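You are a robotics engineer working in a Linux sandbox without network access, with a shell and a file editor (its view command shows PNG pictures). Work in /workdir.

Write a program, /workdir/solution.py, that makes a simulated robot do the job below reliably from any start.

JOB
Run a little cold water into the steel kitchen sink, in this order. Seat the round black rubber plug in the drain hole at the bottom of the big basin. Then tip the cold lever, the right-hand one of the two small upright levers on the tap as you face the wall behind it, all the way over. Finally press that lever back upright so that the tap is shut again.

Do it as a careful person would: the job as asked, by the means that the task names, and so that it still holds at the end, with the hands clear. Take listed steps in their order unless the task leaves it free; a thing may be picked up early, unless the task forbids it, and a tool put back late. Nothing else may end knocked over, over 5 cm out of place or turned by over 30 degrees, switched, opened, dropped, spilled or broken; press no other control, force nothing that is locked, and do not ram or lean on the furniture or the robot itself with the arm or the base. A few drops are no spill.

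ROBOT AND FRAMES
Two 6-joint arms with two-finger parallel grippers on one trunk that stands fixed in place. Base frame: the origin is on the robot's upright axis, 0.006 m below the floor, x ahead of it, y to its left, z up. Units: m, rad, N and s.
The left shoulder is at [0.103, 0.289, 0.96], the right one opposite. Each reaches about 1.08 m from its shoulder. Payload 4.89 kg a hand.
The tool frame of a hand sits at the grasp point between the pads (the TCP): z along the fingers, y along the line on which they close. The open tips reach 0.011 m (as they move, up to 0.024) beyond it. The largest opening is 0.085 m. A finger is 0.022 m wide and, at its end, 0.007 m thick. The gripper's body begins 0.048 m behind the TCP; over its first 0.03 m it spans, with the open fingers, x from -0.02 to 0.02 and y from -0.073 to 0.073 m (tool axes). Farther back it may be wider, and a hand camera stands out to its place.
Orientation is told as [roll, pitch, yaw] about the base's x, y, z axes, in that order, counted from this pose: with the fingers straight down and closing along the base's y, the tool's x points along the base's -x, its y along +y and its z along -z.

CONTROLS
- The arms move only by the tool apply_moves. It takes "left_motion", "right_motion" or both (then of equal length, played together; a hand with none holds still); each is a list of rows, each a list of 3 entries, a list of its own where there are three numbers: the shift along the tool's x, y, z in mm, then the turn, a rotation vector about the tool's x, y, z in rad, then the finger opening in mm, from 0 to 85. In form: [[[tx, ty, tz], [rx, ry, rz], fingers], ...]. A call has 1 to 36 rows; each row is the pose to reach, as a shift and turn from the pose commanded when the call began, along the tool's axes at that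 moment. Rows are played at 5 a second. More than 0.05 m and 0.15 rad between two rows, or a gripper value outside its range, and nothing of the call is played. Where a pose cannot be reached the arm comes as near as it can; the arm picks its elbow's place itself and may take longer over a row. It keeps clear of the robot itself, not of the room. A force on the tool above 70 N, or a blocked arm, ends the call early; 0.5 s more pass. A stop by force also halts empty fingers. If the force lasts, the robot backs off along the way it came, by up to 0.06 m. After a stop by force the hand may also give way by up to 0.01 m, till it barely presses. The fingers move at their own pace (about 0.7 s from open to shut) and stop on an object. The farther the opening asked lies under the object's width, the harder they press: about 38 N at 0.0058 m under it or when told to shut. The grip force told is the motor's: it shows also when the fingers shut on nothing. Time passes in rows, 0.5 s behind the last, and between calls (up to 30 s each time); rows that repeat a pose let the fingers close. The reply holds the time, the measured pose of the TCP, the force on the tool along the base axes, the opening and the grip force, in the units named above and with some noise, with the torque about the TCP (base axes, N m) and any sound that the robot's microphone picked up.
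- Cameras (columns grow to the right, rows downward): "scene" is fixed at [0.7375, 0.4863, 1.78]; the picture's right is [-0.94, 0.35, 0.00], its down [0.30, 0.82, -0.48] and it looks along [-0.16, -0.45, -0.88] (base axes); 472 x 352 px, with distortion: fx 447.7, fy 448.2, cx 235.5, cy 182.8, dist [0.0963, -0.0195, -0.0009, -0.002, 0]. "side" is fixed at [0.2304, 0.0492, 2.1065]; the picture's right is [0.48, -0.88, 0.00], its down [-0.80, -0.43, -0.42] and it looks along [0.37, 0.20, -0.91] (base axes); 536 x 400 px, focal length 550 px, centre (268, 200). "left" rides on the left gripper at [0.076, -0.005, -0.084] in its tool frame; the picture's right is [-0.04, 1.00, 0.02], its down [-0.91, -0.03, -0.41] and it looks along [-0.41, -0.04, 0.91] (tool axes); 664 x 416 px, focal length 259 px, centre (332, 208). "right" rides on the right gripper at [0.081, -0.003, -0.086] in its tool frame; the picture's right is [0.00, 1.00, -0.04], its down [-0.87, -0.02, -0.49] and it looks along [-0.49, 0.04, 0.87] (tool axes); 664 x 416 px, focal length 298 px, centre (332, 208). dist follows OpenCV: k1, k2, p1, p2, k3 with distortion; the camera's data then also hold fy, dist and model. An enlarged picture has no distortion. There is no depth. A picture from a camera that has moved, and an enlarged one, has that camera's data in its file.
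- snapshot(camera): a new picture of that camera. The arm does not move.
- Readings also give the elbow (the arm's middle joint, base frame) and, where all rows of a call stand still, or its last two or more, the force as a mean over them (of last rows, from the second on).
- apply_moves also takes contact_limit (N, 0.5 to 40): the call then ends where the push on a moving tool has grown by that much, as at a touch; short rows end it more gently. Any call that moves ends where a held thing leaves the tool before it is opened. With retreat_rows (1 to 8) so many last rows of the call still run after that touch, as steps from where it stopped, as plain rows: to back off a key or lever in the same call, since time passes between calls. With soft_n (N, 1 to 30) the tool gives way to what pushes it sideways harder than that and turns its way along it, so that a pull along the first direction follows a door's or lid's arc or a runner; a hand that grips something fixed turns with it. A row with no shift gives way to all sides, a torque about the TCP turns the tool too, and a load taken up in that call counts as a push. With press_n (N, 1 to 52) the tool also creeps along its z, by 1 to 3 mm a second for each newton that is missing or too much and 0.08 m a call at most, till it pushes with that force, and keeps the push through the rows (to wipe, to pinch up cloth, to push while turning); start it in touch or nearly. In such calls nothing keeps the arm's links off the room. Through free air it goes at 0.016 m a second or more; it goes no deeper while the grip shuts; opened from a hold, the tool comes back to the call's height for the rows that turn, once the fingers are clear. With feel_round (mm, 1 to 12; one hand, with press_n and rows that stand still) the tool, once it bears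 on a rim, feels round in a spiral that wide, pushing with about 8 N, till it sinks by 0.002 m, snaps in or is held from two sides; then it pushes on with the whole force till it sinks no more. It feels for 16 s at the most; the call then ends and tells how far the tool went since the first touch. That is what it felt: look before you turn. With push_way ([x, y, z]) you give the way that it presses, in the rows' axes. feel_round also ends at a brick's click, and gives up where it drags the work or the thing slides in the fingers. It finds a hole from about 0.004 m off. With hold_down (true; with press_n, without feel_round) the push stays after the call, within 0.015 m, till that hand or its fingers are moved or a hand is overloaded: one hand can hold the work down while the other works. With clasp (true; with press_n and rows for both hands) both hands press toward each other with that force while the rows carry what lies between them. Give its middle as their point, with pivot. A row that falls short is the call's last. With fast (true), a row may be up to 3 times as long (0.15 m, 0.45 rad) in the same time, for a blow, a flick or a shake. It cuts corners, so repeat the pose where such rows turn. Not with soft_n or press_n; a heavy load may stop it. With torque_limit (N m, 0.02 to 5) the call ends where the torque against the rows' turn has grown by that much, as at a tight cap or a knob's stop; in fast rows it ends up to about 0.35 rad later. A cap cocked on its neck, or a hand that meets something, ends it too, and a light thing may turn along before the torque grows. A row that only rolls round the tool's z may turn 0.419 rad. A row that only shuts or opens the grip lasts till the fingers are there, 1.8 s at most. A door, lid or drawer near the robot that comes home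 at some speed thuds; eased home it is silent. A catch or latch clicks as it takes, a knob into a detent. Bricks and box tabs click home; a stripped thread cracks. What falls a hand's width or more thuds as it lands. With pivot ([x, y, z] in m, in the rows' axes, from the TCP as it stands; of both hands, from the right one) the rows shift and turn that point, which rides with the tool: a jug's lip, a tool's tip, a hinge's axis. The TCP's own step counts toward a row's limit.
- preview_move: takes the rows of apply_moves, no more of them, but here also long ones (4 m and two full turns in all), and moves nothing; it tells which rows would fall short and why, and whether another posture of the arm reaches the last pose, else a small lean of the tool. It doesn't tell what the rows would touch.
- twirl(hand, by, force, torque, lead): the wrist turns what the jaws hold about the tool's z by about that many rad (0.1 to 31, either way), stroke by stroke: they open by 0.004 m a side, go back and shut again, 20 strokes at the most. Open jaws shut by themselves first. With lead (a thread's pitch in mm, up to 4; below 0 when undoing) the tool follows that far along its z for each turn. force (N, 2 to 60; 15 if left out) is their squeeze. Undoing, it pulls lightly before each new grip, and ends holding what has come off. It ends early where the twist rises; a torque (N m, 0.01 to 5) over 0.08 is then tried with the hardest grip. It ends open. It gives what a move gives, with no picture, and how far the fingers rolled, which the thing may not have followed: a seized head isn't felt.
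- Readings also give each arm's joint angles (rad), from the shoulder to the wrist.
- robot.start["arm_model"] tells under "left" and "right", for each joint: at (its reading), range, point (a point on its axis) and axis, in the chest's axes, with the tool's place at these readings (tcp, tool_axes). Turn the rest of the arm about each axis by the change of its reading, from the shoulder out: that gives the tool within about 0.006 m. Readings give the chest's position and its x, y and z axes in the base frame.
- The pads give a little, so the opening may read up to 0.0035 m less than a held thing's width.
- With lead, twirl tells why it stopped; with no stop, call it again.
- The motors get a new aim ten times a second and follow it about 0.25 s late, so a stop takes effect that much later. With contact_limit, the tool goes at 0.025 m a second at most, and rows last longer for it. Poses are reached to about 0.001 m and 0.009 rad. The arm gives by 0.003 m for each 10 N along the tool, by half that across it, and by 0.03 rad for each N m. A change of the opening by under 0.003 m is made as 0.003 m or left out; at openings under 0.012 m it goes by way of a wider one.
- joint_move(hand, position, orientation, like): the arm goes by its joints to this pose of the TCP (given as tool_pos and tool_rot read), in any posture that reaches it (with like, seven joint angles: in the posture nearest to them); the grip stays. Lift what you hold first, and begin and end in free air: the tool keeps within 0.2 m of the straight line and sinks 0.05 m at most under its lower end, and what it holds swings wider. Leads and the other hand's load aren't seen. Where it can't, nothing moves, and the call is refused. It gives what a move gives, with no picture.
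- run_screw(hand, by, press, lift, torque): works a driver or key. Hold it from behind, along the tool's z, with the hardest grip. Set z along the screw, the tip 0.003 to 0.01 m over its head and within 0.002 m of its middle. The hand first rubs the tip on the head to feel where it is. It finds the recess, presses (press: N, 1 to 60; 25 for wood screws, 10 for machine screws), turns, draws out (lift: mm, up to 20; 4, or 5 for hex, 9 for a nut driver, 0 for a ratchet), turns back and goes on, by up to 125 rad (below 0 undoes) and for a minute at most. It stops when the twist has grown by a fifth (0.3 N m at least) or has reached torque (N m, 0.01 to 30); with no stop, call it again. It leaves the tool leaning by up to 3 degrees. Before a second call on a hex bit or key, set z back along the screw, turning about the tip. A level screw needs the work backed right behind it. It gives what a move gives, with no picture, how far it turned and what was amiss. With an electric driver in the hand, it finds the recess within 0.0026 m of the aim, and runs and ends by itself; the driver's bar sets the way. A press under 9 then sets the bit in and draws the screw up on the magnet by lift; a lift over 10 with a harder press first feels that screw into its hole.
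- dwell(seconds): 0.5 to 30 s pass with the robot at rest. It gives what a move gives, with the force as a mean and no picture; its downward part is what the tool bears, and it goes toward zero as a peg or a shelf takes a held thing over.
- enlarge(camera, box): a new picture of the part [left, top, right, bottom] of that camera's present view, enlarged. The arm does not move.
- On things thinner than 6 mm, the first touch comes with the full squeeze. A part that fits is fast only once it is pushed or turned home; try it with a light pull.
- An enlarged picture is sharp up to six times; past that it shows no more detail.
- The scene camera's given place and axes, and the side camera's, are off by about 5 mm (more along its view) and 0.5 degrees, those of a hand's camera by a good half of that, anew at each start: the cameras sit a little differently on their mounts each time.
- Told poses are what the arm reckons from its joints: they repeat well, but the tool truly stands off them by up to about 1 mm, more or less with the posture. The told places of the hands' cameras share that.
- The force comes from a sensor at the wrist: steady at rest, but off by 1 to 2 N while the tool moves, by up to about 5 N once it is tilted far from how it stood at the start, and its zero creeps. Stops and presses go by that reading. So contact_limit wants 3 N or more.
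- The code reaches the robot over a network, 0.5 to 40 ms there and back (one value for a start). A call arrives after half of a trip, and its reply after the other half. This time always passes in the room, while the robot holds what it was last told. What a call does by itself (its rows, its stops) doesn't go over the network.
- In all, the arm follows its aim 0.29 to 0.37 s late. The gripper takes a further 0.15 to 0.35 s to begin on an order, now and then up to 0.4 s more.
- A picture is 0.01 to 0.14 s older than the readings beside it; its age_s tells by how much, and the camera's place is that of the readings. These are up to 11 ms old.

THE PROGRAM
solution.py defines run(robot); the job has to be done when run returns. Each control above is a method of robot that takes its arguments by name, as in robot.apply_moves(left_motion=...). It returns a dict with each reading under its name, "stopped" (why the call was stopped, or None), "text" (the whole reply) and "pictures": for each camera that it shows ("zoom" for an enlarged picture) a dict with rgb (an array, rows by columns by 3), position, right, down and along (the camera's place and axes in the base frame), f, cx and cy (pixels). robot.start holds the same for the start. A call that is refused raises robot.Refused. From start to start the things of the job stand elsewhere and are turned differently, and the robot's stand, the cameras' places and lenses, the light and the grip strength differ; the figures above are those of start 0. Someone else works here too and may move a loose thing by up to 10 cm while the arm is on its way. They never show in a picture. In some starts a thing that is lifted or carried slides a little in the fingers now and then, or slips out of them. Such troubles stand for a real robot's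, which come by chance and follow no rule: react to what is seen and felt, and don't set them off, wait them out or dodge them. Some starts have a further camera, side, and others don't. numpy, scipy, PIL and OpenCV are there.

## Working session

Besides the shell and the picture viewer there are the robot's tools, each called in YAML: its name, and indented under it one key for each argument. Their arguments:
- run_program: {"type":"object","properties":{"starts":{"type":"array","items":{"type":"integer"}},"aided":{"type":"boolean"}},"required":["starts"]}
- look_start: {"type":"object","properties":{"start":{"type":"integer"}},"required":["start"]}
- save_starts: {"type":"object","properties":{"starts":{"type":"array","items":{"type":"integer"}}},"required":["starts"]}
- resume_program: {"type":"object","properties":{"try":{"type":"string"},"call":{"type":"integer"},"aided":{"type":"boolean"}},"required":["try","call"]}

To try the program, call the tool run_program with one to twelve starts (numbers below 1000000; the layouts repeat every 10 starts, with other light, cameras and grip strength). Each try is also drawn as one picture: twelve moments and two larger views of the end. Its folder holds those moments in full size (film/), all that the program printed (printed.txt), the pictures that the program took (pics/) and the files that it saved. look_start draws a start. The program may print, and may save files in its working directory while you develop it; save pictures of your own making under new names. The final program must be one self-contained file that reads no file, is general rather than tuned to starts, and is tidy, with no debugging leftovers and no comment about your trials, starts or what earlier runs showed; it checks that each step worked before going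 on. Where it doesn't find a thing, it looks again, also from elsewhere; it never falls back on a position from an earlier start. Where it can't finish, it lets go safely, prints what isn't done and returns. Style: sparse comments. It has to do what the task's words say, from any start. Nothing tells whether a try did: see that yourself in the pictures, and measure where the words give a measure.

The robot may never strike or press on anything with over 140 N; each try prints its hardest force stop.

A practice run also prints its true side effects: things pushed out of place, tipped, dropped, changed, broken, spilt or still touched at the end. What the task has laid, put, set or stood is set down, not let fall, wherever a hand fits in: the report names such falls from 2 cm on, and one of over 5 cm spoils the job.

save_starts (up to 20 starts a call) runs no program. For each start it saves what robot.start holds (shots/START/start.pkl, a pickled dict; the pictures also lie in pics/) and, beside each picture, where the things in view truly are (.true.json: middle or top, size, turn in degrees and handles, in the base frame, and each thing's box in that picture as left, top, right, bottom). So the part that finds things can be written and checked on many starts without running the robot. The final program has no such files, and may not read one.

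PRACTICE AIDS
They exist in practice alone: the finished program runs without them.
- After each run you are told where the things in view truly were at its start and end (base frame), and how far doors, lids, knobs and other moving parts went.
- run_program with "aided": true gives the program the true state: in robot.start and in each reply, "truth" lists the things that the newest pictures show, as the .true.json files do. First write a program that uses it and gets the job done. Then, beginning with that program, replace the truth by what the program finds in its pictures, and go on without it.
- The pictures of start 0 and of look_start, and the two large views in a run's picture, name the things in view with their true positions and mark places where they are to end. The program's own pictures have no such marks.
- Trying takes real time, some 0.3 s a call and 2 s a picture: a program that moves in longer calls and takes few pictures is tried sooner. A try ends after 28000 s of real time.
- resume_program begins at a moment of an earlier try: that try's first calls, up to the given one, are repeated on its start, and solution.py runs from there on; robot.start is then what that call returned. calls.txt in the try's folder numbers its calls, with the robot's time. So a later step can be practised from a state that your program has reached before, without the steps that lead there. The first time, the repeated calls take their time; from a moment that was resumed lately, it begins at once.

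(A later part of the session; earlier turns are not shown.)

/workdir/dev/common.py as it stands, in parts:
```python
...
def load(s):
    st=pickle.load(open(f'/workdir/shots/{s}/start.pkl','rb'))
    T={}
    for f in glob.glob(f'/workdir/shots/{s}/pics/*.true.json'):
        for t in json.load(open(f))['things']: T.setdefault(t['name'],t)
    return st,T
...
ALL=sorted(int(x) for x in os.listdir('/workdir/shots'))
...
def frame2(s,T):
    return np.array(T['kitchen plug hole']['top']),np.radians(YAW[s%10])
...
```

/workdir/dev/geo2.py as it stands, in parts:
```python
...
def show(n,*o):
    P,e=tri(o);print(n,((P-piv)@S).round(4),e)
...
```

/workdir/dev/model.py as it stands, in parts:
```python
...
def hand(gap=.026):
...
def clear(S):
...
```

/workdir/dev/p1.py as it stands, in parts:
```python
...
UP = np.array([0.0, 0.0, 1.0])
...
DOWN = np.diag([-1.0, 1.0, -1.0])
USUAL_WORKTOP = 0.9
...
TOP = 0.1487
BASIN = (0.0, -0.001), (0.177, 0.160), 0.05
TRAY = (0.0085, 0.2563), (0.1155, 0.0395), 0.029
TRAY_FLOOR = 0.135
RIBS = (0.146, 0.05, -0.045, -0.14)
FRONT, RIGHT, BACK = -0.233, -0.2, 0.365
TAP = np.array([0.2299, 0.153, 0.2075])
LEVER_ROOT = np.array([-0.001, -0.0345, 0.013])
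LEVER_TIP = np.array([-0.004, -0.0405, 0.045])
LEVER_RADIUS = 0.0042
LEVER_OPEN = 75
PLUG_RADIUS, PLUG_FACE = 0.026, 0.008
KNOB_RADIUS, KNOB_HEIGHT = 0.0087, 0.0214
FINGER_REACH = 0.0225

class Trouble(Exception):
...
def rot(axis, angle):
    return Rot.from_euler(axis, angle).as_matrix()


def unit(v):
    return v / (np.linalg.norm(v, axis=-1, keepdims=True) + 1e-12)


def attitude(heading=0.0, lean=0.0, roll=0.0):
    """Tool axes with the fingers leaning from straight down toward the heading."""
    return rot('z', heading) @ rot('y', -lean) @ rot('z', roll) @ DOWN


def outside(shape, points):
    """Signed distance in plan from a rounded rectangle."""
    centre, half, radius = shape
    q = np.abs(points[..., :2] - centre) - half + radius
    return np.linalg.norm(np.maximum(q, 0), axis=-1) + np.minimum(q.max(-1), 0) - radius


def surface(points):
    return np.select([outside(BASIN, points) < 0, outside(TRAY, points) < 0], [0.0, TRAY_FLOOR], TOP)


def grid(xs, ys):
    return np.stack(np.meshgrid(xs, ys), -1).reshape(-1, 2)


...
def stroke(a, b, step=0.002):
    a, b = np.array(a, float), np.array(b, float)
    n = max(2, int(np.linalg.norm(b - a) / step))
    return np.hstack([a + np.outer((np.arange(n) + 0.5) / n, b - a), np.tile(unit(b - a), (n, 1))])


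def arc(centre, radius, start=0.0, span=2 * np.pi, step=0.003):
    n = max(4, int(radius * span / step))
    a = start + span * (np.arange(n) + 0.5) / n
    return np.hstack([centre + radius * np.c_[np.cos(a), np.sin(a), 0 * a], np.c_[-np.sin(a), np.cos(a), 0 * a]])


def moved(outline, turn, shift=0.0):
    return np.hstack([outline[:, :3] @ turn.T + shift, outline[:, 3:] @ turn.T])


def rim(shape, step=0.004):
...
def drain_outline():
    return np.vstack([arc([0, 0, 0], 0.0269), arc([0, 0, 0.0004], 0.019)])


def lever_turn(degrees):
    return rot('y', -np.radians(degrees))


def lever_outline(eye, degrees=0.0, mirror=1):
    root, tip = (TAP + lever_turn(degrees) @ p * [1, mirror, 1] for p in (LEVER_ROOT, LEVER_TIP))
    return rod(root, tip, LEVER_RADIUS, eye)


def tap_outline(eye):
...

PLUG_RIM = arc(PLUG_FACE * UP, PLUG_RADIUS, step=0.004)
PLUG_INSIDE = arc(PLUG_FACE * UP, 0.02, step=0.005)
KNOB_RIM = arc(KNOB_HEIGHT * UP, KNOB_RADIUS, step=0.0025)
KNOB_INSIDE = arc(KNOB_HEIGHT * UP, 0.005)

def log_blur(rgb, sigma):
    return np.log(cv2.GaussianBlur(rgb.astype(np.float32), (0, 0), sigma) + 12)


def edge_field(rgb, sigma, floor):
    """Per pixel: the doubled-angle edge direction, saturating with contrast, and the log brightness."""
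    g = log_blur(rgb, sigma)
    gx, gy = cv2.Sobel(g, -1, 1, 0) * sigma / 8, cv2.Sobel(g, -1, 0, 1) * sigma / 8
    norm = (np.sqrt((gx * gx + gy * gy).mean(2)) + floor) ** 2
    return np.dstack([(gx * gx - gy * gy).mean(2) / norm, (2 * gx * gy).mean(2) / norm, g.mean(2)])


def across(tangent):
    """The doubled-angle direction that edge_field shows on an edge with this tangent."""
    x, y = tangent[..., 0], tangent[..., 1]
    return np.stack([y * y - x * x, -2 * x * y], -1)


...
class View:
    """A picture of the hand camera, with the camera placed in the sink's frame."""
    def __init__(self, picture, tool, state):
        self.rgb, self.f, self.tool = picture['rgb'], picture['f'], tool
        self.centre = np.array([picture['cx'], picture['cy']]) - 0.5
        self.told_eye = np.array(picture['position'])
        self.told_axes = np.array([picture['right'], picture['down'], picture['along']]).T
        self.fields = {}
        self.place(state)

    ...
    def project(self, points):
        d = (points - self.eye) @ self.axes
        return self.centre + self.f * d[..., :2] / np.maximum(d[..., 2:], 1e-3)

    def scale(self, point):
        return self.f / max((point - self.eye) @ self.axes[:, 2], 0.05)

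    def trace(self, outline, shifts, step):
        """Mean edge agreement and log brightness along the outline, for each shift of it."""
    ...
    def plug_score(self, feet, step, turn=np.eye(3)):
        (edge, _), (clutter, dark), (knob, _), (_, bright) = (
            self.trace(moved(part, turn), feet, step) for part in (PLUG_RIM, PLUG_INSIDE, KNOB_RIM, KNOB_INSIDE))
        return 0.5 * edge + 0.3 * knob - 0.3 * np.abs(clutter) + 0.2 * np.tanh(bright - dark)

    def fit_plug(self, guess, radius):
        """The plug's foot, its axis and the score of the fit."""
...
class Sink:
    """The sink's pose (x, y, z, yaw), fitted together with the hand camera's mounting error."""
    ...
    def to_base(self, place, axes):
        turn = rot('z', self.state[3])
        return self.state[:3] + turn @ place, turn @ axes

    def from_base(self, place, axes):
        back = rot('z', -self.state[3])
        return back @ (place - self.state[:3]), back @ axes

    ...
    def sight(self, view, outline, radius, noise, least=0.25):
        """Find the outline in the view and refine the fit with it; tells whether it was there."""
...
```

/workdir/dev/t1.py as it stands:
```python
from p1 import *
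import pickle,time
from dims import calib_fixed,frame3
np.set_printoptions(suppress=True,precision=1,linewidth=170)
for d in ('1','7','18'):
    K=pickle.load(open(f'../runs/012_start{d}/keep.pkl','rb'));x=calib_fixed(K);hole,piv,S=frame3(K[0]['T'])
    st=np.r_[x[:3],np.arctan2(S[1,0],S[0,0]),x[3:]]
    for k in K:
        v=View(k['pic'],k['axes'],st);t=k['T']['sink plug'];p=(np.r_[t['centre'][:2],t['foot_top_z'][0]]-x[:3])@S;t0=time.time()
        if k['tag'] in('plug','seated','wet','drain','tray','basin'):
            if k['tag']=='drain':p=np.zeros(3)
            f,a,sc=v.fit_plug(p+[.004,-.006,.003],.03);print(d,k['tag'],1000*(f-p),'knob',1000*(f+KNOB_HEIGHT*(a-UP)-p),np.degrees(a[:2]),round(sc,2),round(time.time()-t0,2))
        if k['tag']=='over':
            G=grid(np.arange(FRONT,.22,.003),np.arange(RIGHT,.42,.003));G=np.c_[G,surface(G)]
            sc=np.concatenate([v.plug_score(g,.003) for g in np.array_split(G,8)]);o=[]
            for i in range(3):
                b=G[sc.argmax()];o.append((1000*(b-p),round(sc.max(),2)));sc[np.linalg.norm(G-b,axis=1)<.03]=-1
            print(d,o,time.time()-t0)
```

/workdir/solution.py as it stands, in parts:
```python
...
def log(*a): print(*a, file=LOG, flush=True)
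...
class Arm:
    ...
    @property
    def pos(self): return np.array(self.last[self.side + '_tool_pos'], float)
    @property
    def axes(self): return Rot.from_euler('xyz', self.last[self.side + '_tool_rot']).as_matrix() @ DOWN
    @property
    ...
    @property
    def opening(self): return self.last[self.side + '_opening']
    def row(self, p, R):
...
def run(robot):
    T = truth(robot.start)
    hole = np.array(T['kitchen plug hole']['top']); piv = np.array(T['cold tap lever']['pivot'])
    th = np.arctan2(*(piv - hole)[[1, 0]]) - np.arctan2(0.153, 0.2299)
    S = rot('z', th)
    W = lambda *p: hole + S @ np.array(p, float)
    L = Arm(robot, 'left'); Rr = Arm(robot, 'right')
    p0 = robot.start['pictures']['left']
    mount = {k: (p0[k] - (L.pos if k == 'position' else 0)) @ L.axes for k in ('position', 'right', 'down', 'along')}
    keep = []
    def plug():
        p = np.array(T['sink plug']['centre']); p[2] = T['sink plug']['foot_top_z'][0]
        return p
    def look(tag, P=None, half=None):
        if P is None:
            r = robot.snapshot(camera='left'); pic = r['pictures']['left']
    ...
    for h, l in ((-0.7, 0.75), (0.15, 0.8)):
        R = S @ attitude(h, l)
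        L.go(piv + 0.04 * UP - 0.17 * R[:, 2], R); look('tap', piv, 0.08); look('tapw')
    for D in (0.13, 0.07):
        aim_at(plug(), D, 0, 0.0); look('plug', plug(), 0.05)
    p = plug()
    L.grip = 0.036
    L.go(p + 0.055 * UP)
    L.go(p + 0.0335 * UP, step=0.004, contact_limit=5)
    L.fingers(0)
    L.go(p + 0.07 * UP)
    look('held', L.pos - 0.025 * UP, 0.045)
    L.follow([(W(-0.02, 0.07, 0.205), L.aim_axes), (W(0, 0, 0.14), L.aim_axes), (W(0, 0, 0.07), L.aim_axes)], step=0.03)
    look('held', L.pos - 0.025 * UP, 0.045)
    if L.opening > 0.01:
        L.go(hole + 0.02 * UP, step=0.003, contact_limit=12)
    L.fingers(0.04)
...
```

```bash
cd /workdir/dev && grep -rhoi "stopped[^;]\{0,40\}held[^;']*" ../runs/*/*.txt | sort | uniq -c | head -3; python - <<'E'
s=open('p1.py').read()
s=s.replace("""PLUG_RIM = arc(PLUG_FACE * UP, PLUG_RADIUS, step=0.004)
""","""PLUG_RIM = arc(PLUG_FACE * UP, PLUG_RADIUS, step=0.004)
""")
s=s.replace("""        (edge, _), (clutter, dark), (knob, _), (_, bright) = (
            self.trace(moved(part, turn), feet, step) for part in (PLUG_RIM, PLUG_INSIDE, KNOB_RIM, KNOB_INSIDE))
""","""        eye = (self.eye - feet.mean(0)) @ turn
        (edge, _), (clutter, dark), (knob, _), (_, bright) = (
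            self.trace(moved(part, turn), feet, step) for part in (plug_outline(eye), PLUG_INSIDE, KNOB_RIM, KNOB_INSIDE))
""")
s=s.replace("""

def log_blur""","""

def plug_outline(eye):
    outline = PLUG_RIM.copy()
    outline[outline[:, :2] @ eye[:2] * eye[2] > 0, 2] = PLUG_SKIRT
    return outline


def log_blur""")
s=s.replace("PLUG_RADIUS, PLUG_FACE = 0.026, 0.008","PLUG_RADIUS, PLUG_FACE, PLUG_SKIRT = 0.026, 0.008, 0.003")
s=s.replace('''def log_blur(rgb, sigma):
    return np.log(cv2.GaussianBlur(rgb.astype(np.float32), (0, 0), sigma) + 12)


''','').replace("g = log_blur(rgb, sigma)","g = np.log(cv2.GaussianBlur(rgb.astype(np.float32), (0, 0), sigma) + 12)")
open('p1.py','w').write(s)
E
cat > p2.py <<'E'


def plan_edges(picture, points):
    """The picture's edge field, resampled onto a level grid of points in the base frame."""
    d = points - picture['position']
    depth = np.maximum(d @ picture['along'], 1e-3)
    x, y = d @ picture['right'] / depth, d @ picture['down'] / depth
    k1, k2, p1, p2, k3 = picture.get('dist', np.zeros(5))
    r2 = np.minimum(x * x + y * y, 1.4 if 'dist' in picture else 3.0)
    gain = 1 + r2 * (k1 + r2 * (k2 + r2 * k3)) + 2 * p1 * y + 2 * p2 * x
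    pixels = np.dstack([picture['cx'] + picture['f'] * (x * gain + p2 * r2),
                        picture['cy'] + picture.get('fy', picture['f']) * (y * gain + p1 * r2)]) - 0.5
    last = np.array(picture['rgb'].shape[1::-1]) - 1
    shown = (r2 < r2.max()) & (pixels > 0).all(-1) & (pixels < last).all(-1)
    plan = cv2.remap(picture['rgb'], np.clip(pixels, 0, last).astype(np.float32), None, cv2.INTER_LINEAR)
    return edge_field(plan, 1.0, 0.025)[..., :2] * shown[..., None]


def find_sink(pictures):
    """Match the worktop's pattern of edges against plan views; None unless one place stands out."""
    cell = 0.004
    xs, ys = np.arange(0.1, 1.5, cell), np.arange(-1.0, 1.7, cell)
    points = np.stack(np.broadcast_arrays(xs[None], ys[:, None], USUAL_WORKTOP), -1)
    field = sum(plan_edges(picture, points) for picture in pictures)
    field = cv2.GaussianBlur(field, (0, 0), 1.5) - cv2.GaussianBlur(field, (0, 0), 8)
    pattern = np.vstack([rim(BASIN), rim(TRAY), stroke([FRONT, RIGHT, 0], [FRONT, 0.6, 0], 2 * cell),
                         stroke([FRONT, RIGHT, 0], [0.3, RIGHT, 0], 2 * cell)]
                        + [stroke([x, 0.32, 0], [x, 0.45, 0], cell) for x in RIBS])
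    yaws, scores = np.radians(np.arange(-30, 31, 2)), []
    for yaw in yaws:
        turned = moved(pattern, rot('z', yaw))
        cells = np.round(turned[:, :2] / cell).astype(int)
        anchor = -cells.min(0)
        columns, rows = (cells + anchor).T
        kernel = np.zeros((rows.max() + 1, columns.max() + 1, 2), np.float32)
        np.add.at(kernel, (rows, columns), across(turned[:, 3:]) / len(pattern))
        scores.append(sum(cv2.filter2D(field[..., k], -1, kernel[..., k], anchor=tuple(anchor.tolist()),
                                       borderType=cv2.BORDER_CONSTANT) for k in (0, 1)))
    scores = np.array(scores)
    k, i, j = np.unravel_index(scores.argmax(), scores.shape)
    best = scores[k, i, j]
    scores[:, max(0, i - 10):i + 10, max(0, j - 10):j + 10] = 0
    return Sink([xs[j], ys[i], USUAL_WORKTOP - TOP], yaws[k]) if best > 1.25 * scores.max() else None


# Spheres [x, y, z, radius]: the hand in its tool frame, the spout relative to the tap.
HAND = np.array([[0, 0.026, 0.005, 0.013], [0, -0.026, 0.005, 0.013], [0, 0.05, -0.07, 0.024], [0, -0.05, -0.07, 0.024],
                 [0.08, 0, -0.098, 0.026], [-0.01, 0, -0.1, 0.052], [0, 0, -0.17, 0.045], [0, 0, -0.26, 0.07]])
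SPOUT = np.array([[-0.09, -0.099, 0.145, 0.015], [-0.087, -0.096, 0.185, 0.02], [-0.065, -0.07, 0.22, 0.025]])


def clearance(place, axes):
    """The hand's least distance from the basin's walls, the spout and all behind or right of the basin."""
    centres = place + HAND[:, :3] @ axes.T
    walls = np.hypot(np.maximum(-outside(BASIN, centres), 0), np.maximum(centres[:, 2] - TOP, 0))
    walls[:2] = 1.0
    spout = (np.linalg.norm(centres[:, None] - TAP - SPOUT[:, :3], axis=2) - SPOUT[:, 3]).min(1)
    return (np.min([walls, spout, LEDGE - centres[:, 0], centres[:, 1] - RIGHT], 0) - HAND[:, 3]).min()


def back_from(pose, distance):
    place, axes = pose
    return place - distance * axes[:, 2], axes


def lever_pose(degrees, way, slack=0.0):
    """The half-open fingers as a fork on the lever's tip, about to open (way 1) or shut it (way -1)."""
    t = np.clip(degrees / 40, 0, 1)
    axes = attitude(-np.radians(25 + 7 * t), np.radians(50 + 5 * t), -np.pi / 2)
    along = lever_turn(degrees) @ unit(LEVER_TIP - LEVER_ROOT)
    pad = way * axes[:, 1]
    touch = TAP + lever_turn(degrees) @ LEVER_TIP + LEVER_RADIUS * unit(pad - (pad @ along) * along)
    fingertip = touch + 0.009 * (axes[:, 2] if pad @ along > 0 else -along)
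    return fingertip - pad * (FORK / 2 - slack) - FINGER_REACH * axes[:, 2] - 0.002 * axes[:, 0], axes


class Arm:
    def __init__(self, robot, side):
        self.robot, self.side = robot, side
        self.read(robot.start)
        self.grip = min(0.085, self.opening)
        self.aim = self.place, self.axes

    def read(self, reply):
        self.place = np.array(reply[self.side + '_tool_pos'], float)
        self.axes = Rot.from_euler('xyz', reply[self.side + '_tool_rot']).as_matrix() @ DOWN
        self.opening = reply[self.side + '_opening']

    def motion(self, poses):
        start, frame = self.aim
        return {self.side + '_motion': [[(1000 * (place - start) @ frame).tolist(),
                                         Rot.from_matrix(frame.T @ axes).as_rotvec().tolist(), 1000 * self.grip]
                                        for place, axes in poses]}

    def reaches(self, poses):
        return 'fall short' not in self.robot.preview_move(**self.motion(poses))['text']

    def follow(self, poses, step=0.04, limit=None):
        """Move in straight lines through the poses; tells whether the move was stopped."""
        path = [self.aim]
        for place, axes in poses:
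            start, frame = path[-1]
            turn = Rot.from_matrix(frame.T @ axes).as_rotvec()
            n = int(max(np.linalg.norm(place - start) / step, np.linalg.norm(turn) / 0.13)) + 1
            path += [(start + t * (place - start), frame @ Rot.from_rotvec(t * turn).as_matrix())
                     for t in np.arange(1, n + 1) / n]
        for i in range(1, len(path), 36):
            part = path[i:i + 36]
            reply = self.robot.apply_moves(**self.motion(part), **({'contact_limit': limit} if limit else {}))
            self.read(reply)
            self.aim = part[-1]
            if reply['stopped']:
                # The commanded pose is left on the path, as far along as the tool got.
                passed = [(a + t * (b - a), axes) for (a, _), (b, axes) in zip(path[i - 1:], part)
                          for t in np.linspace(0, 1, 40)]
                place, axes = min(passed, key=lambda pose: np.linalg.norm(pose[0] - self.place))
                self.aim = (place, axes) if limit else (self.place, self.axes)
                return True
        if not limit and (np.linalg.norm(self.aim[0] - self.place) > 0.0015
                          or np.abs(self.aim[1] - self.axes).max() > 0.012):
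            self.aim = self.place, self.axes
        return False


OVERVIEWS = [(np.array([-0.08, 0.12, 0.37]), attitude(0, 0.1)), (np.array([-0.05, 0.0, 0.26]), attitude(0, 0.15)),
             (np.array([-0.03, 0.25, 0.34]), attitude(0.3, 0.25)), (np.array([-0.2, 0.1, 0.33]), attitude(0, 0.6))]
DRAIN_VIEWS = [back_from((np.zeros(3), attitude(heading, lean)), distance)
               for heading, lean, distance in ((0, 0.45, 0.25), (-1.1, 0.4, 0.24), (0, 0.1, 0.08), (1.0, 0, 0.2))]
TAP_VIEWS = [back_from((TAP + [0, 0.02, 0.04], attitude(heading, 0.85)), distance)
             for heading, distance in ((0.0, 0.18), (-0.25, 0.15))]
BEFORE_TAP = np.array([-0.02, 0.1, 0.28]), attitude(0, 0.1)


class Job:
    """All poses here are in the sink's frame."""

    def __init__(self, robot):
        self.robot, self.left, self.right = robot, Arm(robot, 'left'), Arm(robot, 'right')
        self.sink = None
        self.to_do = ['seat the plug', 'tip the cold lever over', 'shut the tap']
        self.way_out = []
        self.camera = robot.start['pictures']['left']
        self.mount = {key: self.camera[key] @ self.left.axes for key in ('right', 'down', 'along')}
        self.mount['position'] = (self.camera['position'] - self.left.place) @ self.left.axes

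    def pose(self):
        return self.sink.from_base(self.left.place, self.left.axes)

    def reaches(self, *poses):
        return self.left.reaches([self.sink.to_base(*pose) for pose in poses])

    def move(self, *poses, grip=None, **how):
        if grip is not None:
            self.left.grip = grip
        return self.left.follow([self.sink.to_base(*pose) for pose in poses] or [self.left.aim], **how)

    def travel(self, *poses, **how):
        self.move(*poses, **how)
        if np.linalg.norm(self.pose()[0] - poses[-1][0]) > 0.02:
            raise Trouble('the arm was held up on its way')

    def look(self, at=None, half_height=0.05):
        """The hand camera's whole view, or an enlargement around a point."""
        if at is None:
            return View(self.robot.snapshot(camera='left')['pictures']['left'], self.left.axes, self.sink.state)
        camera = dict(self.camera, **{key: self.left.axes @ v for key, v in self.mount.items()})
        camera['position'] += self.left.place
        view = View(camera, self.left.axes, self.sink.state)
        size = np.array(view.rgb.shape[1::-1])
        half = size * np.clip(view.scale(at) * half_height / size[1], 1 / 12, 0.49)
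        middle = np.clip(view.project(at), half, size - half)
        reply = self.robot.enlarge(camera='left', box=np.r_[middle - half, middle + half].round().astype(int).tolist())
        return View(reply['pictures']['zoom'], self.left.axes, self.sink.state)

    def locate_sink(self):
        pictures = [p for name, p in self.robot.start['pictures'].items() if name != 'side']
        for heading in (0.0, 0.6, -0.6, None):
            self.sink = find_sink(pictures)
            if self.sink or heading is None:
                break
            for arm, y in ((self.right, -0.3), (self.left, 0.3)):
                arm.follow([(np.array([0.38, y, 1.25]), attitude(heading, 0.5))])
            pictures = [self.robot.snapshot(camera=name)['pictures'][name] for name in self.robot.start['pictures']]
        if not self.sink:
            raise Trouble('no sink in view')
        x, y, _ = self.sink.from_base(*self.right.aim)[0]
        self.right.follow([(self.sink.to_base([min(x, -0.28), side, 0.5], DOWN)[0], DOWN) for side in (y, min(y, -0.3))])
        place, axes = OVERVIEWS[0]
        self.travel((np.r_[min(self.pose()[0][0], -0.1), place[1:]], axes), OVERVIEWS[0])
        self.way_out = [OVERVIEWS[0]]

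    def survey(self):
        """Pin down the drain and the tap from several sides, which also calibrates the camera."""
        view = self.look()
        for shape in (BASIN, TRAY):
            self.sink.sight(view, rim(shape), 0.03, 0.003)
        seen = 0
        for pose in DRAIN_VIEWS:
            if (seen or pose[0][2] > TOP) and self.reaches(pose):
                self.travel(pose, grip=PINCH)
                seen += self.sink.sight(self.look(np.zeros(3)), drain_outline(), 0.012 if seen > 1 else 0.024, 0.0005, 0.3)
        if seen < 2:
            raise Trouble('no drain hole in view')
        self.travel(BEFORE_TAP)
        for pose in TAP_VIEWS:
            if self.reaches(pose):
                self.travel(pose)
                view = self.look(TAP, 0.075)
                if self.sink.sight(view, tap_outline(view.eye), 0.015, 0.0008):
                    return
        raise Trouble('no tap in view')

    def find_plug(self):
        places = grid(np.arange(FRONT, LEDGE, 0.003), np.arange(RIGHT, 0.46, 0.003))
        places = np.c_[places, surface(places)]
        for pose in OVERVIEWS:
            if not self.reaches(pose):
                continue
            self.travel(pose, grip=0.085)
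            view = self.look()
            scores = np.concatenate([view.plug_score(part, 0.003) for part in np.array_split(places, 8)])
            for _ in range(3):
                guess = places[scores.argmax()]
                foot, axis, score = self.look(guess + PLUG_FACE * UP).fit_plug(guess, 0.016)
                if score > PLUG_SURE:
                    return foot, axis
                scores[np.linalg.norm(places - guess, axis=1) < 0.025] = -1
        raise Trouble('no plug in view')

    def choose_attitude(self, foot):
        """The most upright way of holding the hand that reaches the plug and keeps clear."""
        options = []
        for heading in np.radians(np.arange(-150, 151, 30)):
            for lean in (0.0, 0.15, 0.3, 0.45, -0.15, -0.3):
                grasp = knob_pose(foot, UP, attitude(heading, lean))
                room = min(clearance(*back_from(grasp, distance)) for distance in (0, 0.05, 0.1))
                if room > 0:
                    options.append((abs(lean) + 0.15 * abs(heading) + 40 * max(0, 0.02 - room), grasp))
        for _, grasp in sorted(options, key=lambda option: option[0]):
            if self.reaches(back_from(grasp, 0.11), grasp, knob_pose(np.zeros(3), UP, grasp[1])):
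                return grasp[1]
        raise Trouble('the plug is out of reach')

    def pick_plug(self, foot, axis):
        axes = self.choose_attitude(foot)
        for height in (0.1, 0.04, 0.04, 0.04):
            hover = back_from(knob_pose(foot, axis, axes), height)
            if clearance(*hover) < 0 or not self.reaches(hover):
                return False
            self.travel(hover, grip=PINCH)
            self.way_out = [back_from(hover, 0.1 - height), OVERVIEWS[0]]
            expected = foot
            foot, axis, score = self.look(foot + PLUG_FACE * UP, 0.06).fit_plug(foot, 0.04)
            if score < PLUG_SURE:
                return False
            if height < 0.1 and np.linalg.norm(foot - expected) < 0.008:
                break
        grasp = knob_pose(foot, axis, axes)
        if self.move(back_from(grasp, 0.02), grasp, step=0.004, limit=6):
            self.move(back_from(self.pose(), 0.003))
        self.move(grip=0.0)
        if abs(self.left.opening - 2 * KNOB_RADIUS) > 0.006:
            self.move(grip=PINCH)
            return False
        return True

    def place_plug(self):
        """Carry the plug low to the drain, press it home and let go; tells whether it got there."""
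        place, axes = self.pose()
        seat = knob_pose(np.zeros(3), UP, axes)[0]
        if place[2] > TRAY_FLOOR:
            height = seat[2] + TOP + 0.015
            way = [np.r_[place[:2], max(height, place[2] + 0.01)], np.array([-0.02, 0.07, height]), seat + 0.1 * UP]
        else:
            way = [place + 0.015 * UP]
        self.way_out = [OVERVIEWS[0]]
        stopped = self.move(*[(p, axes) for p in way + [seat + 0.015 * UP]], step=0.025)
        if self.left.opening > 0.008:
            place = self.pose()[0]
            if stopped:
                seat = np.r_[place[:2], surface(place) + seat[2]]
            self.move((seat - 0.018 * UP, axes), step=0.0015, limit=8 if stopped else 30)
        held = self.left.opening > 0.008
        self.move(grip=PINCH)
        self.move(back_from(self.pose(), 0.06))
        return held and not stopped

    def plug_is_seated(self):
        foot, axis, score = self.look(PLUG_FACE * UP).fit_plug(np.zeros(3), 0.016)
        return score > PLUG_SURE and is_seated(foot, axis)

    def seat_plug(self):
        for _ in range(8):
            if self.pick_plug(*self.find_plug()) and self.place_plug() and self.plug_is_seated():
                self.to_do.remove('seat the plug')
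                return
            self.move(*self.way_out)
            self.way_out = [OVERVIEWS[0]]
        raise Trouble('the plug would not go into the drain')

    def seen_lever_angle(self):
        view = self.look(TAP + 0.01 * UP, 0.065)
        self.sink.sight(view, tap_outline(view.eye), 0.0045, 0.0008)
        return max(range(0, LEVER_OPEN + 1, 3),
                   key=lambda a: view.trace(lever_outline(view.eye, a), np.zeros((1, 3)), 0.001)[0][0])

    def push_lever(self, angle, way):
        """Push the lever along its arc until its stop is felt; gives the angle that the hand got to."""
        stop = LEVER_OPEN if way > 0 else 0
        self.move(lever_pose(angle - 5 * way, way, 0.002),
                  *[lever_pose(a, way) for a in np.arange(angle, stop - 9 * way, 5 * way)], limit=40)
        felt = self.move(*[lever_pose(stop + a * way, way) for a in range(-8, 28, 2)], limit=10)
        place = self.pose()[0]
        angle = min(range(-30, 105), key=lambda a: np.linalg.norm((lever_pose(a, way)[0] - place)[::2]))
        return np.clip(angle, 0, LEVER_OPEN), felt and abs(angle - stop) < 12

    def work_lever(self):
        stand_off = back_from(lever_pose(0, 1, 0.004), 0.06)
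        outer = back_from(stand_off, 0.05)[0] - [0.1, 0.01, 0], stand_off[1]
        self.travel(BEFORE_TAP, outer, grip=FORK)
        self.way_out = [stand_off, outer, BEFORE_TAP]
        self.travel(stand_off)
        angle = self.seen_lever_angle()
        for _ in range(4):
            entry = lever_pose(angle, 1, 0.005)
            self.travel(back_from(entry, 0.04))
            if not self.move(entry, step=0.005, limit=8):
                if 'tip the cold lever over' in self.to_do:
                    angle, at_stop = self.push_lever(angle, 1)
                    if at_stop:
                        self.to_do.remove('tip the cold lever over')
                angle, at_stop = self.push_lever(angle, -1)
                self.move(lever_pose(angle, -1, 0.005), step=0.005)
            else:
                at_stop = False
            self.travel(back_from(self.pose(), 0.04), stand_off, step=0.015)
            angle = self.seen_lever_angle()
            if at_stop and angle < 8 and self.to_do == ['shut the tap']:
                self.to_do.clear()
                return
        raise Trouble('the cold lever would not go to its stop')

    def withdraw(self):
        if self.way_out:
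            self.move(*self.way_out)
        self.way_out = []


def knob_pose(foot, axis, axes):
    """The pose that has the knob between the fingertips, with their corners clear of the rubber."""
    return back_from((foot + KNOB_HEIGHT * axis, axes), 0.0125 + 0.008 * np.hypot(*axes[:2, 2]))


def is_seated(foot, axis):
    return np.hypot(*(foot + KNOB_HEIGHT / 2 * axis)[:2]) < 0.004 and axis[2] > 0.97


def run(robot):
    job = Job(robot)
    try:
        job.locate_sink()
        job.survey()
        job.seat_plug()
        job.work_lever()
        job.withdraw()
        if not job.plug_is_seated():
            print('Not confirmed: the plug is no longer seen in the drain.')
    except (Trouble, robot.Refused) as trouble:
        print(f"Not done: {', '.join(job.to_do)} ({trouble}).")
        job.withdraw()
E
sed -i 's/^FRONT, RIGHT, BACK = .*/FRONT, RIGHT, LEDGE = -0.233, -0.2, 0.21/; s/^FINGER_REACH = 0.0225/PLUG_SURE = 0.45\nFINGER_REACH = 0.0225\nPINCH, FORK = 0.04, 0.028/' p1.py
cat p1.py p2.py > main.py
cat > harness.py <<'E'


import pickle as _pk, traceback as _tb
_LOG = open('log.txt', 'w'); _KEEP = []; _T = {}; _J = []
np.set_printoptions(suppress=True, precision=4, linewidth=200)
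def _log(*a): print(*a, file=_LOG, flush=True)
class _Rec:
    def __init__(s, r):
        s.r, s.start, s.Refused = r, r.start, r.Refused
        for t in r.start.get('truth') or []: _T[t['name']] = t
    def __getattr__(s, name):
        def call(**kw):
            rep = getattr(s.r, name)(**kw)
            for t in rep.get('truth') or []: _T[t['name']] = t
            who = [f.name for f in _tb.extract_stack() if f.name in vars(Job) and f.name not in ('move', 'travel', 'look', 'reaches')]
            who = who[-1] if who else '-'
            j = _J[0]
            if name == 'apply_moves':
                sd = 'left' if 'left_motion' in kw else 'right'
                p = j.sink.from_base(np.array(rep[sd + '_tool_pos']), DOWN)[0] if j.sink else 0
                extra = [l[:90] for l in rep['text'].split('\n') if not l.startswith(('left_', 'right_', 'chest', 'time', 'stopped'))]
                _log(' ', rep['time_s'], who, sd[0], p, 'F', rep[sd + '_contact_force'], rep[sd + '_opening'], (rep['stopped'] or '')[:75], extra or '')
            elif name == 'preview_move':
                if 'fall short' in rep['text']: _log('  PREVIEW', who, rep['text'][:150])
            else:
                _KEEP.append(dict(tag=who, pic=list(rep['pictures'].values())[0], pos=j.left.place, axes=j.left.axes, T=dict(_T), state=j.sink.state.copy() if j.sink else None))
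            return rep
        return call
def _wrap(cls, name, show):
    f = getattr(cls, name)
    def g(*a, **k):
        r = f(*a, **k); show(a, r); return r
    setattr(cls, name, g)
_search = search; _S = [0]
def search(*a):
    _S[0] = _search(*a); return _S[0]
def _sight(a, r):
    s = a[0]; e = ''
    if 'cold tap lever' in _T and 'kitchen plug hole' in _T:
        e = 'holeerr', (1000 * (s.state[:3] - _T['kitchen plug hole']['top'])).round(1), 'taperr', (1000 * (s.to_base(TAP, DOWN)[0] - _T['cold tap lever']['pivot'])).round(1)
    _log('SIGHT', len(_KEEP) - 1, r, (1000 * _S[0][0]).round(1), round(_S[0][1], 2), *e)
def _plug(a, r):
    e = ''
    if 'sink plug' in _T:
        t = _T['sink plug']; e = 'knoberr', (1000 * (_J[0].sink.to_base(r[0] + KNOB_HEIGHT * r[1], DOWN)[0] - t['handles'][0])).round(1), 'tilt', t['tilt']
    _log('PLUG', len(_KEEP) - 1, r[0], r[1].round(2), round(r[2], 2), *e)
_wrap(Job, '__init__', lambda a, r: _J.append(a[0]))
_wrap(Sink, 'sight', _sight); _wrap(View, 'fit_plug', _plug)
for _n in ('pick_plug', 'place_plug', 'plug_is_seated', 'seen_lever_angle', 'push_lever'):
    _wrap(Job, _n, lambda a, r, n=_n: _log('STEP', n, r, _T.get('cold tap lever', {}).get('now') if n == 'seen_lever_angle' else ''))
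_wrap(Job, 'choose_attitude', lambda a, r: _log('STEP attitude', r[:, 2].round(2), r[:, 0].round(2)))
#EXTRA
_run = run
def run(robot):
    try: _run(_Rec(robot))
    finally:
        _log('END', _J[0].to_do, _J[0].sink.state if _J[0].sink else None); _pk.dump(_KEEP, open('keep.pkl', 'wb'))
E
cat > build.sh <<'E'
cd /workdir/dev; python - "$@" <<'P'
import sys
h=open('harness.py').read()
if len(sys.argv)>1: h=h.replace('#EXTRA',open(sys.argv[1]).read())
open('../solution.py','w').write(open('main.py').read()+h)
P
E
cat > x_tipped.py <<'E'
def _tipped(a, r):
    a[0].look(TAP + 0.01 * UP, 0.065); _KEEP[-1]['tag'] = 'tipped'; _log('STEP true lever', _T.get('cold tap lever', {}).get('now'))
_wrap(Job, 'push_lever', _tipped)
E
cat > t2.py <<'E'
import main as m, model as M, numpy as np
from common import *
np.set_printoptions(suppress=True,precision=3,linewidth=170)
def path(poses,n=6):
    out=[poses[0]]
    for p,R in poses[1:]:
        a,A=out[-1];w=Rot.from_matrix(A.T@R).as_rotvec()
        out+=[(a+t*(p-a),A@Rot.from_rotvec(t*w).as_matrix()) for t in np.arange(1,n+1)/n]
    return out
def check(name,poses,gap=.04,stands=M.STANDS,n=6):
    P=path(poses,n);cl={};bad={}
    for i,(p,R) in enumerate(P):
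        for k,v in M.clear(M.place(M.hand(gap),p,R)).items(): cl['h'+k]=min(cl.get('h'+k,(9,)),(v,round(i/n,1)))
    for x,y,t in stands:
        S=rot('z',np.radians(t));h=np.array([x,y,.755]);q=None
        for i,(p,R) in enumerate(P):
            q2,e=M.ik(h+S@p,S@R,q)
            lim=np.delete(M.AM['left']['range'],2,0)
            if e>1e-3 or (q2<lim[:,0]).any() or (q2>lim[:,1]).any(): bad.setdefault((x,y),[]).append((round(i/n,1),round(float(e),3)));continue
            q=q2;A=M.arm(q);A[:,:3]=(A[:,:3]-h)@S
            for k,v in M.clear(A).items(): cl[k]=min(cl.get(k,(9,)),(v,round(i/n,1),x,y))
    print(name,{k:v for k,v in cl.items() if v[0]<.04},'UNREACH',bad)
if __name__=='__main__':
    check('drain',[m.OVERVIEWS[0]]+m.DRAIN_VIEWS+[m.BEFORE_TAP])
    check('tap',[m.BEFORE_TAP]+m.TAP_VIEWS+[m.OVERVIEWS[0]])
    check('over',m.OVERVIEWS,.085)
    so=m.back_from(m.lever_pose(0,1,.004),.06);outer=m.back_from(so,.05)[0]-[.1,.01,0],so[1]
    check('lever',[(np.array([0,0,.09]),m.DOWN),m.BEFORE_TAP,outer,so,m.lever_pose(0,1,.005),m.lever_pose(40,1),m.lever_pose(80,1),m.lever_pose(75,-1),m.lever_pose(40,-1),m.lever_pose(-5,-1),so,m.back_from(m.lever_pose(75,1,.005),.04)],.028)
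E
python t2.py; cat > t3.py <<'E'
import main as m,time
from common import *
R=[]
for s in ALL[::2]:
    S,T=load(s);h,th=frame2(s,T);k=m.find_sink([p for c,p in S['pictures'].items() if c!='side'])
    if k is None: print('none',s);continue
    R.append(np.r_[k.state[:3]-h,k.state[3]-th])
print(np.min(R,0),np.max(R,0))
E
python t3.py
```

```text
      1 stopped in row 2 (left hand): the held thing left the tool
drain {} UNREACH {}
tap {} UNREACH {}
over {} UNREACH {}
lever {'htap': (0.009, 9.0)} UNREACH {(0.59, 0.81): [(2.0, 0.0), (11.0, 0.0)]}
[-0.01       -0.006      -0.0087     -0.01832596] [0.01       0.008      0.0113     0.02181662]
```

```bash
cd /workdir/dev && cat > t4.py <<'E'
from t2 import *
so=m.back_from(m.lever_pose(0,1,.004),.06);outer=m.back_from(so,.05)[0]-[.1,.01,0],so[1]
S=rot('z',np.radians(7));h=np.array([.59,.81,.755])
for n,(p,R) in dict(outer=outer,so=so,e=m.lever_pose(0,1),t=m.lever_pose(80,1),b=m.back_from(m.lever_pose(75,1,.005),.04)).items():
    q,e=M.ik(h+S@p,S@R);print(n,p,q,e)
for d in ([.1,.01,0],[.1,.03,0.02],[.1,.05,0.02]):
    outer=so[0]-d,so[1]
    check('lever',[(np.array([0,0,.09]),m.DOWN),m.BEFORE_TAP,outer,so],.028)
A=[]
for s in ALL:
    S,T=load(s);h,th=frame2(s,T)
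    if h[1]>.45:A.append((s,*h[:2]))
print(A)
E
python t4.py
```

```text
outer [0.038 0.143 0.324] [-1.201  0.516  1.316  1.898  0.7   -3.056] 1.6488263975042312e-10
so [0.172 0.136 0.292] [-1.042  0.777  1.012  2.038  0.725 -2.815] 7.222770645649579e-11
e [0.212 0.118 0.251] [-0.988  0.861  0.984  2.15   0.74  -2.738] 7.017782841667734e-11
t [0.171 0.125 0.216] [-1.055  0.857  1.078  2.048  0.615 -3.004] 1.307489356231457e-08
b [0.146 0.141 0.246] [-1.093  0.809  1.072  1.94   0.612 -3.069] 2.6191699494416e-08
lever {'htap': (0.035, 3.0)} UNREACH {}
lever {'htap': (0.035, 3.0)} UNREACH {}
lever {'htap': (0.035, 2.5)} UNREACH {}
[(46, np.float64(0.588), np.float64(0.812)), (65, np.float64(0.617), np.float64(0.612)), (84, np.float64(0.743), np.float64(0.485)), (125, np.float64(0.767), np.float64(0.461))]
```

```bash
cd /workdir/dev && python - <<'E'
s=open('main.py').read()
s=s.replace("outer = back_from(stand_off, 0.05)[0] - [0.1, 0.01, 0], stand_off[1]","outer = stand_off[0] - [0.1, 0.03, 0.02], stand_off[1]")
open('main.py','w').write(s)
E
rm p1.py p2.py; sed -i 's/from p1 import/from main import/' t1.py; sh build.sh x_tipped.py
```

```text
(no output)
```

run_program:
  starts: [2,46,23]
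  aided: true

```text
start 2: the program ran to its end; ended at 79 s after 59 calls; force stops 0; side effects: none; picture: runs/013_start2/film.png
truly, at the start (base frame, m): sink plug middle [0.619, 0.095, 0.901], turned -164.0 degrees; kitchen plug hole top [0.665, -0.166, 0.754], turned -96.0 degrees; cold tap lever middle [0.906, -0.069, 0.964], turned to 0.0 degrees (shut 0.0, open 75.0); back plate knob middle [0.471, 0.378, 0.866], turned to 0.0 degrees (shut 0.0, open 210.0); kitchen tap spout middle [0.865, -0.076, 1.134], turned to 0.0 degrees (shut -35.0, open 20.0)
truly, at the end (base frame, m): sink plug middle [0.665, -0.166, 0.766], turned -162.0 degrees; kitchen plug hole top [0.665, -0.166, 0.754], turned -96.0 degrees; cold tap lever middle [0.906, -0.069, 0.964], turned to -0.0 degrees (shut 0.0, open 75.0); kitchen tap spout middle [0.865, -0.076, 1.134], turned to 0.0 degrees (shut -35.0, open 20.0); hot tap lever middle [0.912, -0.005, 0.964], turned to 0.0 degrees (shut 0.0, open 75.0); sponge middle [0.928, -0.25, 0.931]; dish cloth middle [0.982, -0.053, 0.918], its own corners [[0.919, 0.038, 0.91], [0.916, -0.137, 0.908], [1.025, -0.146, 0.925], [1.04, 0.034, 0.926]], 55% lying open; dish brush middle [0.93, -0.364, 1.036], turned -71.0 degrees
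truly, parts that move: cold tap lever turns from 0 (shut) to 75 (open) degrees: 0 at the start, 0 to 75 on the way, -0 at the end; back plate knob turns from 0 (shut) to 210 (open) degrees: 0 at the start, 0 to 0 on the way, 0 at the end; kitchen tap spout turns from -35 (shut) to 20 (open) degrees: 0 at the start, 0 to 0 on the way, 0 at the end; hot tap lever turns from 0 (shut) to 75 (open) degrees: 0 at the start, 0 to 0 on the way, 0 at the end; sink cupboard door turns from 0 (shut) to 105 (open) degrees: 0 at the start, 0 to 0 on the way, 0 at the end; front plate knob turns from 0 (shut) to 210 (open) degrees: 0 at the start, 0 to 0 on the way, 0 at the end

start 46: the program ran to its end; ended at 79 s after 53 calls; force stops 0; side effects: none; picture: runs/013_start46/film.png
truly, at the start (base frame, m): sink plug middle [0.604, 1.076, 0.904], turned 167.0 degrees; kitchen plug hole top [0.588, 0.812, 0.756], turned -83.0 degrees; cold tap lever middle [0.801, 0.958, 0.967], turned to 0.0 degrees (shut 0.0, open 75.0); microwave timer knob middle [0.643, 0.132, 1.275], turned to 0.0 degrees (shut 0.0, open 300.0); microwave power knob middle [0.643, 0.132, 1.35], turned to 180.0 degrees (shut 0.0, open 180.0); microwave door middle [0.642, 0.342, 1.309], turned to 0.0 degrees (shut 0.0, open 96.0)
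truly, at the end (base frame, m): sink plug middle [0.586, 0.813, 0.769], turned 167.0 degrees; kitchen plug hole top [0.588, 0.812, 0.756], turned -83.0 degrees; cold tap lever middle [0.801, 0.958, 0.967], turned to -0.0 degrees (shut 0.0, open 75.0); kitchen tap spout middle [0.763, 0.944, 1.136], turned to 0.0 degrees (shut -35.0, open 20.0); hot tap lever middle [0.794, 1.023, 0.967], turned to 0.0 degrees (shut 0.0, open 75.0); microwave timer knob middle [0.643, 0.132, 1.275], turned to 0.0 degrees (shut 0.0, open 300.0); microwave power knob middle [0.643, 0.132, 1.35], turned to 180.0 degrees (shut 0.0, open 180.0); sponge middle [0.862, 0.787, 0.934]; dish cloth middle [0.873, 0.991, 0.92], its own corners [[0.791, 1.066, 0.912], [0.826, 0.895, 0.91], [0.934, 0.909, 0.927], [0.911, 1.088, 0.928]], 55% lying open; dish brush middle [0.922, 0.711, 1.038], turned -95.0 degrees; microwave door middle [0.642, 0.342, 1.309], turned to 0.0 degrees (shut 0.0, open 96.0)
truly, parts that move: cold tap lever turns from 0 (shut) to 75 (open) degrees: 0 at the start, 0 to 75 on the way, -0 at the end; microwave timer knob turns from 0 (shut) to 300 (open) degrees: 0 at the start, 0 to 0 on the way, 0 at the end; microwave power knob turns from 0 (shut) to 180 (open) degrees: 180 at the start, 180 to 180 on the way, 180 at the end; microwave door turns from 0 (shut) to 96 (open) degrees: 0 at the start, 0 to 0 on the way, 0 at the end; kitchen tap spout turns from -35 (shut) to 20 (open) degrees: 0 at the start, 0 to 0 on the way, 0 at the end; hot tap lever turns from 0 (shut) to 75 (open) degrees: 0 at the start, 0 to 0 on the way, 0 at the end; sink cupboard door turns from 0 (shut) to 105 (open) degrees: 0 at the start, 0 to 0 on the way, 0 at the end

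start 23: the program ran to its end; ended at 89 s after 70 calls; force stops 0; side effects: none; picture: runs/013_start23/film.png
truly, at the start (base frame, m): sink plug middle [0.715, 0.129, 0.89], turned -94.0 degrees; kitchen plug hole top [0.632, -0.125, 0.742], turned -94.0 degrees; cold tap lever middle [0.869, -0.022, 0.953], turned to 0.0 degrees (shut 0.0, open 75.0); dish brush middle [0.826, -0.28, 1.024], turned -81.0 degrees; kitchen tap spout middle [0.829, -0.029, 1.122], turned to 0.0 degrees (shut -35.0, open 20.0); back plate knob middle [0.422, 0.414, 0.855], turned to 0.0 degrees (shut 0.0, open 210.0); front plate knob middle [0.428, 0.492, 0.856], turned to 0.0 degrees (shut 0.0, open 210.0); sponge middle [0.897, -0.201, 0.92]; hot tap lever middle [0.874, 0.043, 0.953], turned to 0.0 degrees (shut 0.0, open 75.0)
truly, at the end (base frame, m): sink plug middle [0.635, -0.127, 0.755], turned -102.0 degrees; kitchen plug hole top [0.632, -0.125, 0.742], turned -94.0 degrees; cold tap lever middle [0.869, -0.022, 0.953], turned to -0.0 degrees (shut 0.0, open 75.0); kitchen tap spout middle [0.829, -0.029, 1.122], turned to 0.0 degrees (shut -35.0, open 20.0); hot tap lever middle [0.874, 0.043, 0.953], turned to 0.0 degrees (shut 0.0, open 75.0); dish brush middle [0.826, -0.28, 1.024], turned -81.0 degrees; sponge middle [0.897, -0.201, 0.92]; dish cloth middle [0.946, -0.003, 0.906], its own corners [[0.88, 0.086, 0.898], [0.882, -0.089, 0.896], [0.991, -0.095, 0.913], [1.001, 0.085, 0.914]], 55% lying open
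truly, parts that move: cold tap lever turns from 0 (shut) to 75 (open) degrees: 0 at the start, 0 to 75 on the way, -0 at the end; kitchen tap spout turns from -35 (shut) to 20 (open) degrees: 0 at the start, 0 to 0 on the way, 0 at the end; back plate knob turns from 0 (shut) to 210 (open) degrees: 0 at the start, 0 to 0 on the way, 0 at the end; front plate knob turns from 0 (shut) to 210 (open) degrees: 0 at the start, 0 to 0 on the way, 0 at the end; hot tap lever turns from 0 (shut) to 75 (open) degrees: 0 at the start, 0 to 0 on the way, 0 at the end; sink cupboard door turns from 0 (shut) to 105 (open) degrees: 0 at the start, 0 to 0 on the way, 0 at the end
Not confirmed: the plug is no longer seen in the drain.
```

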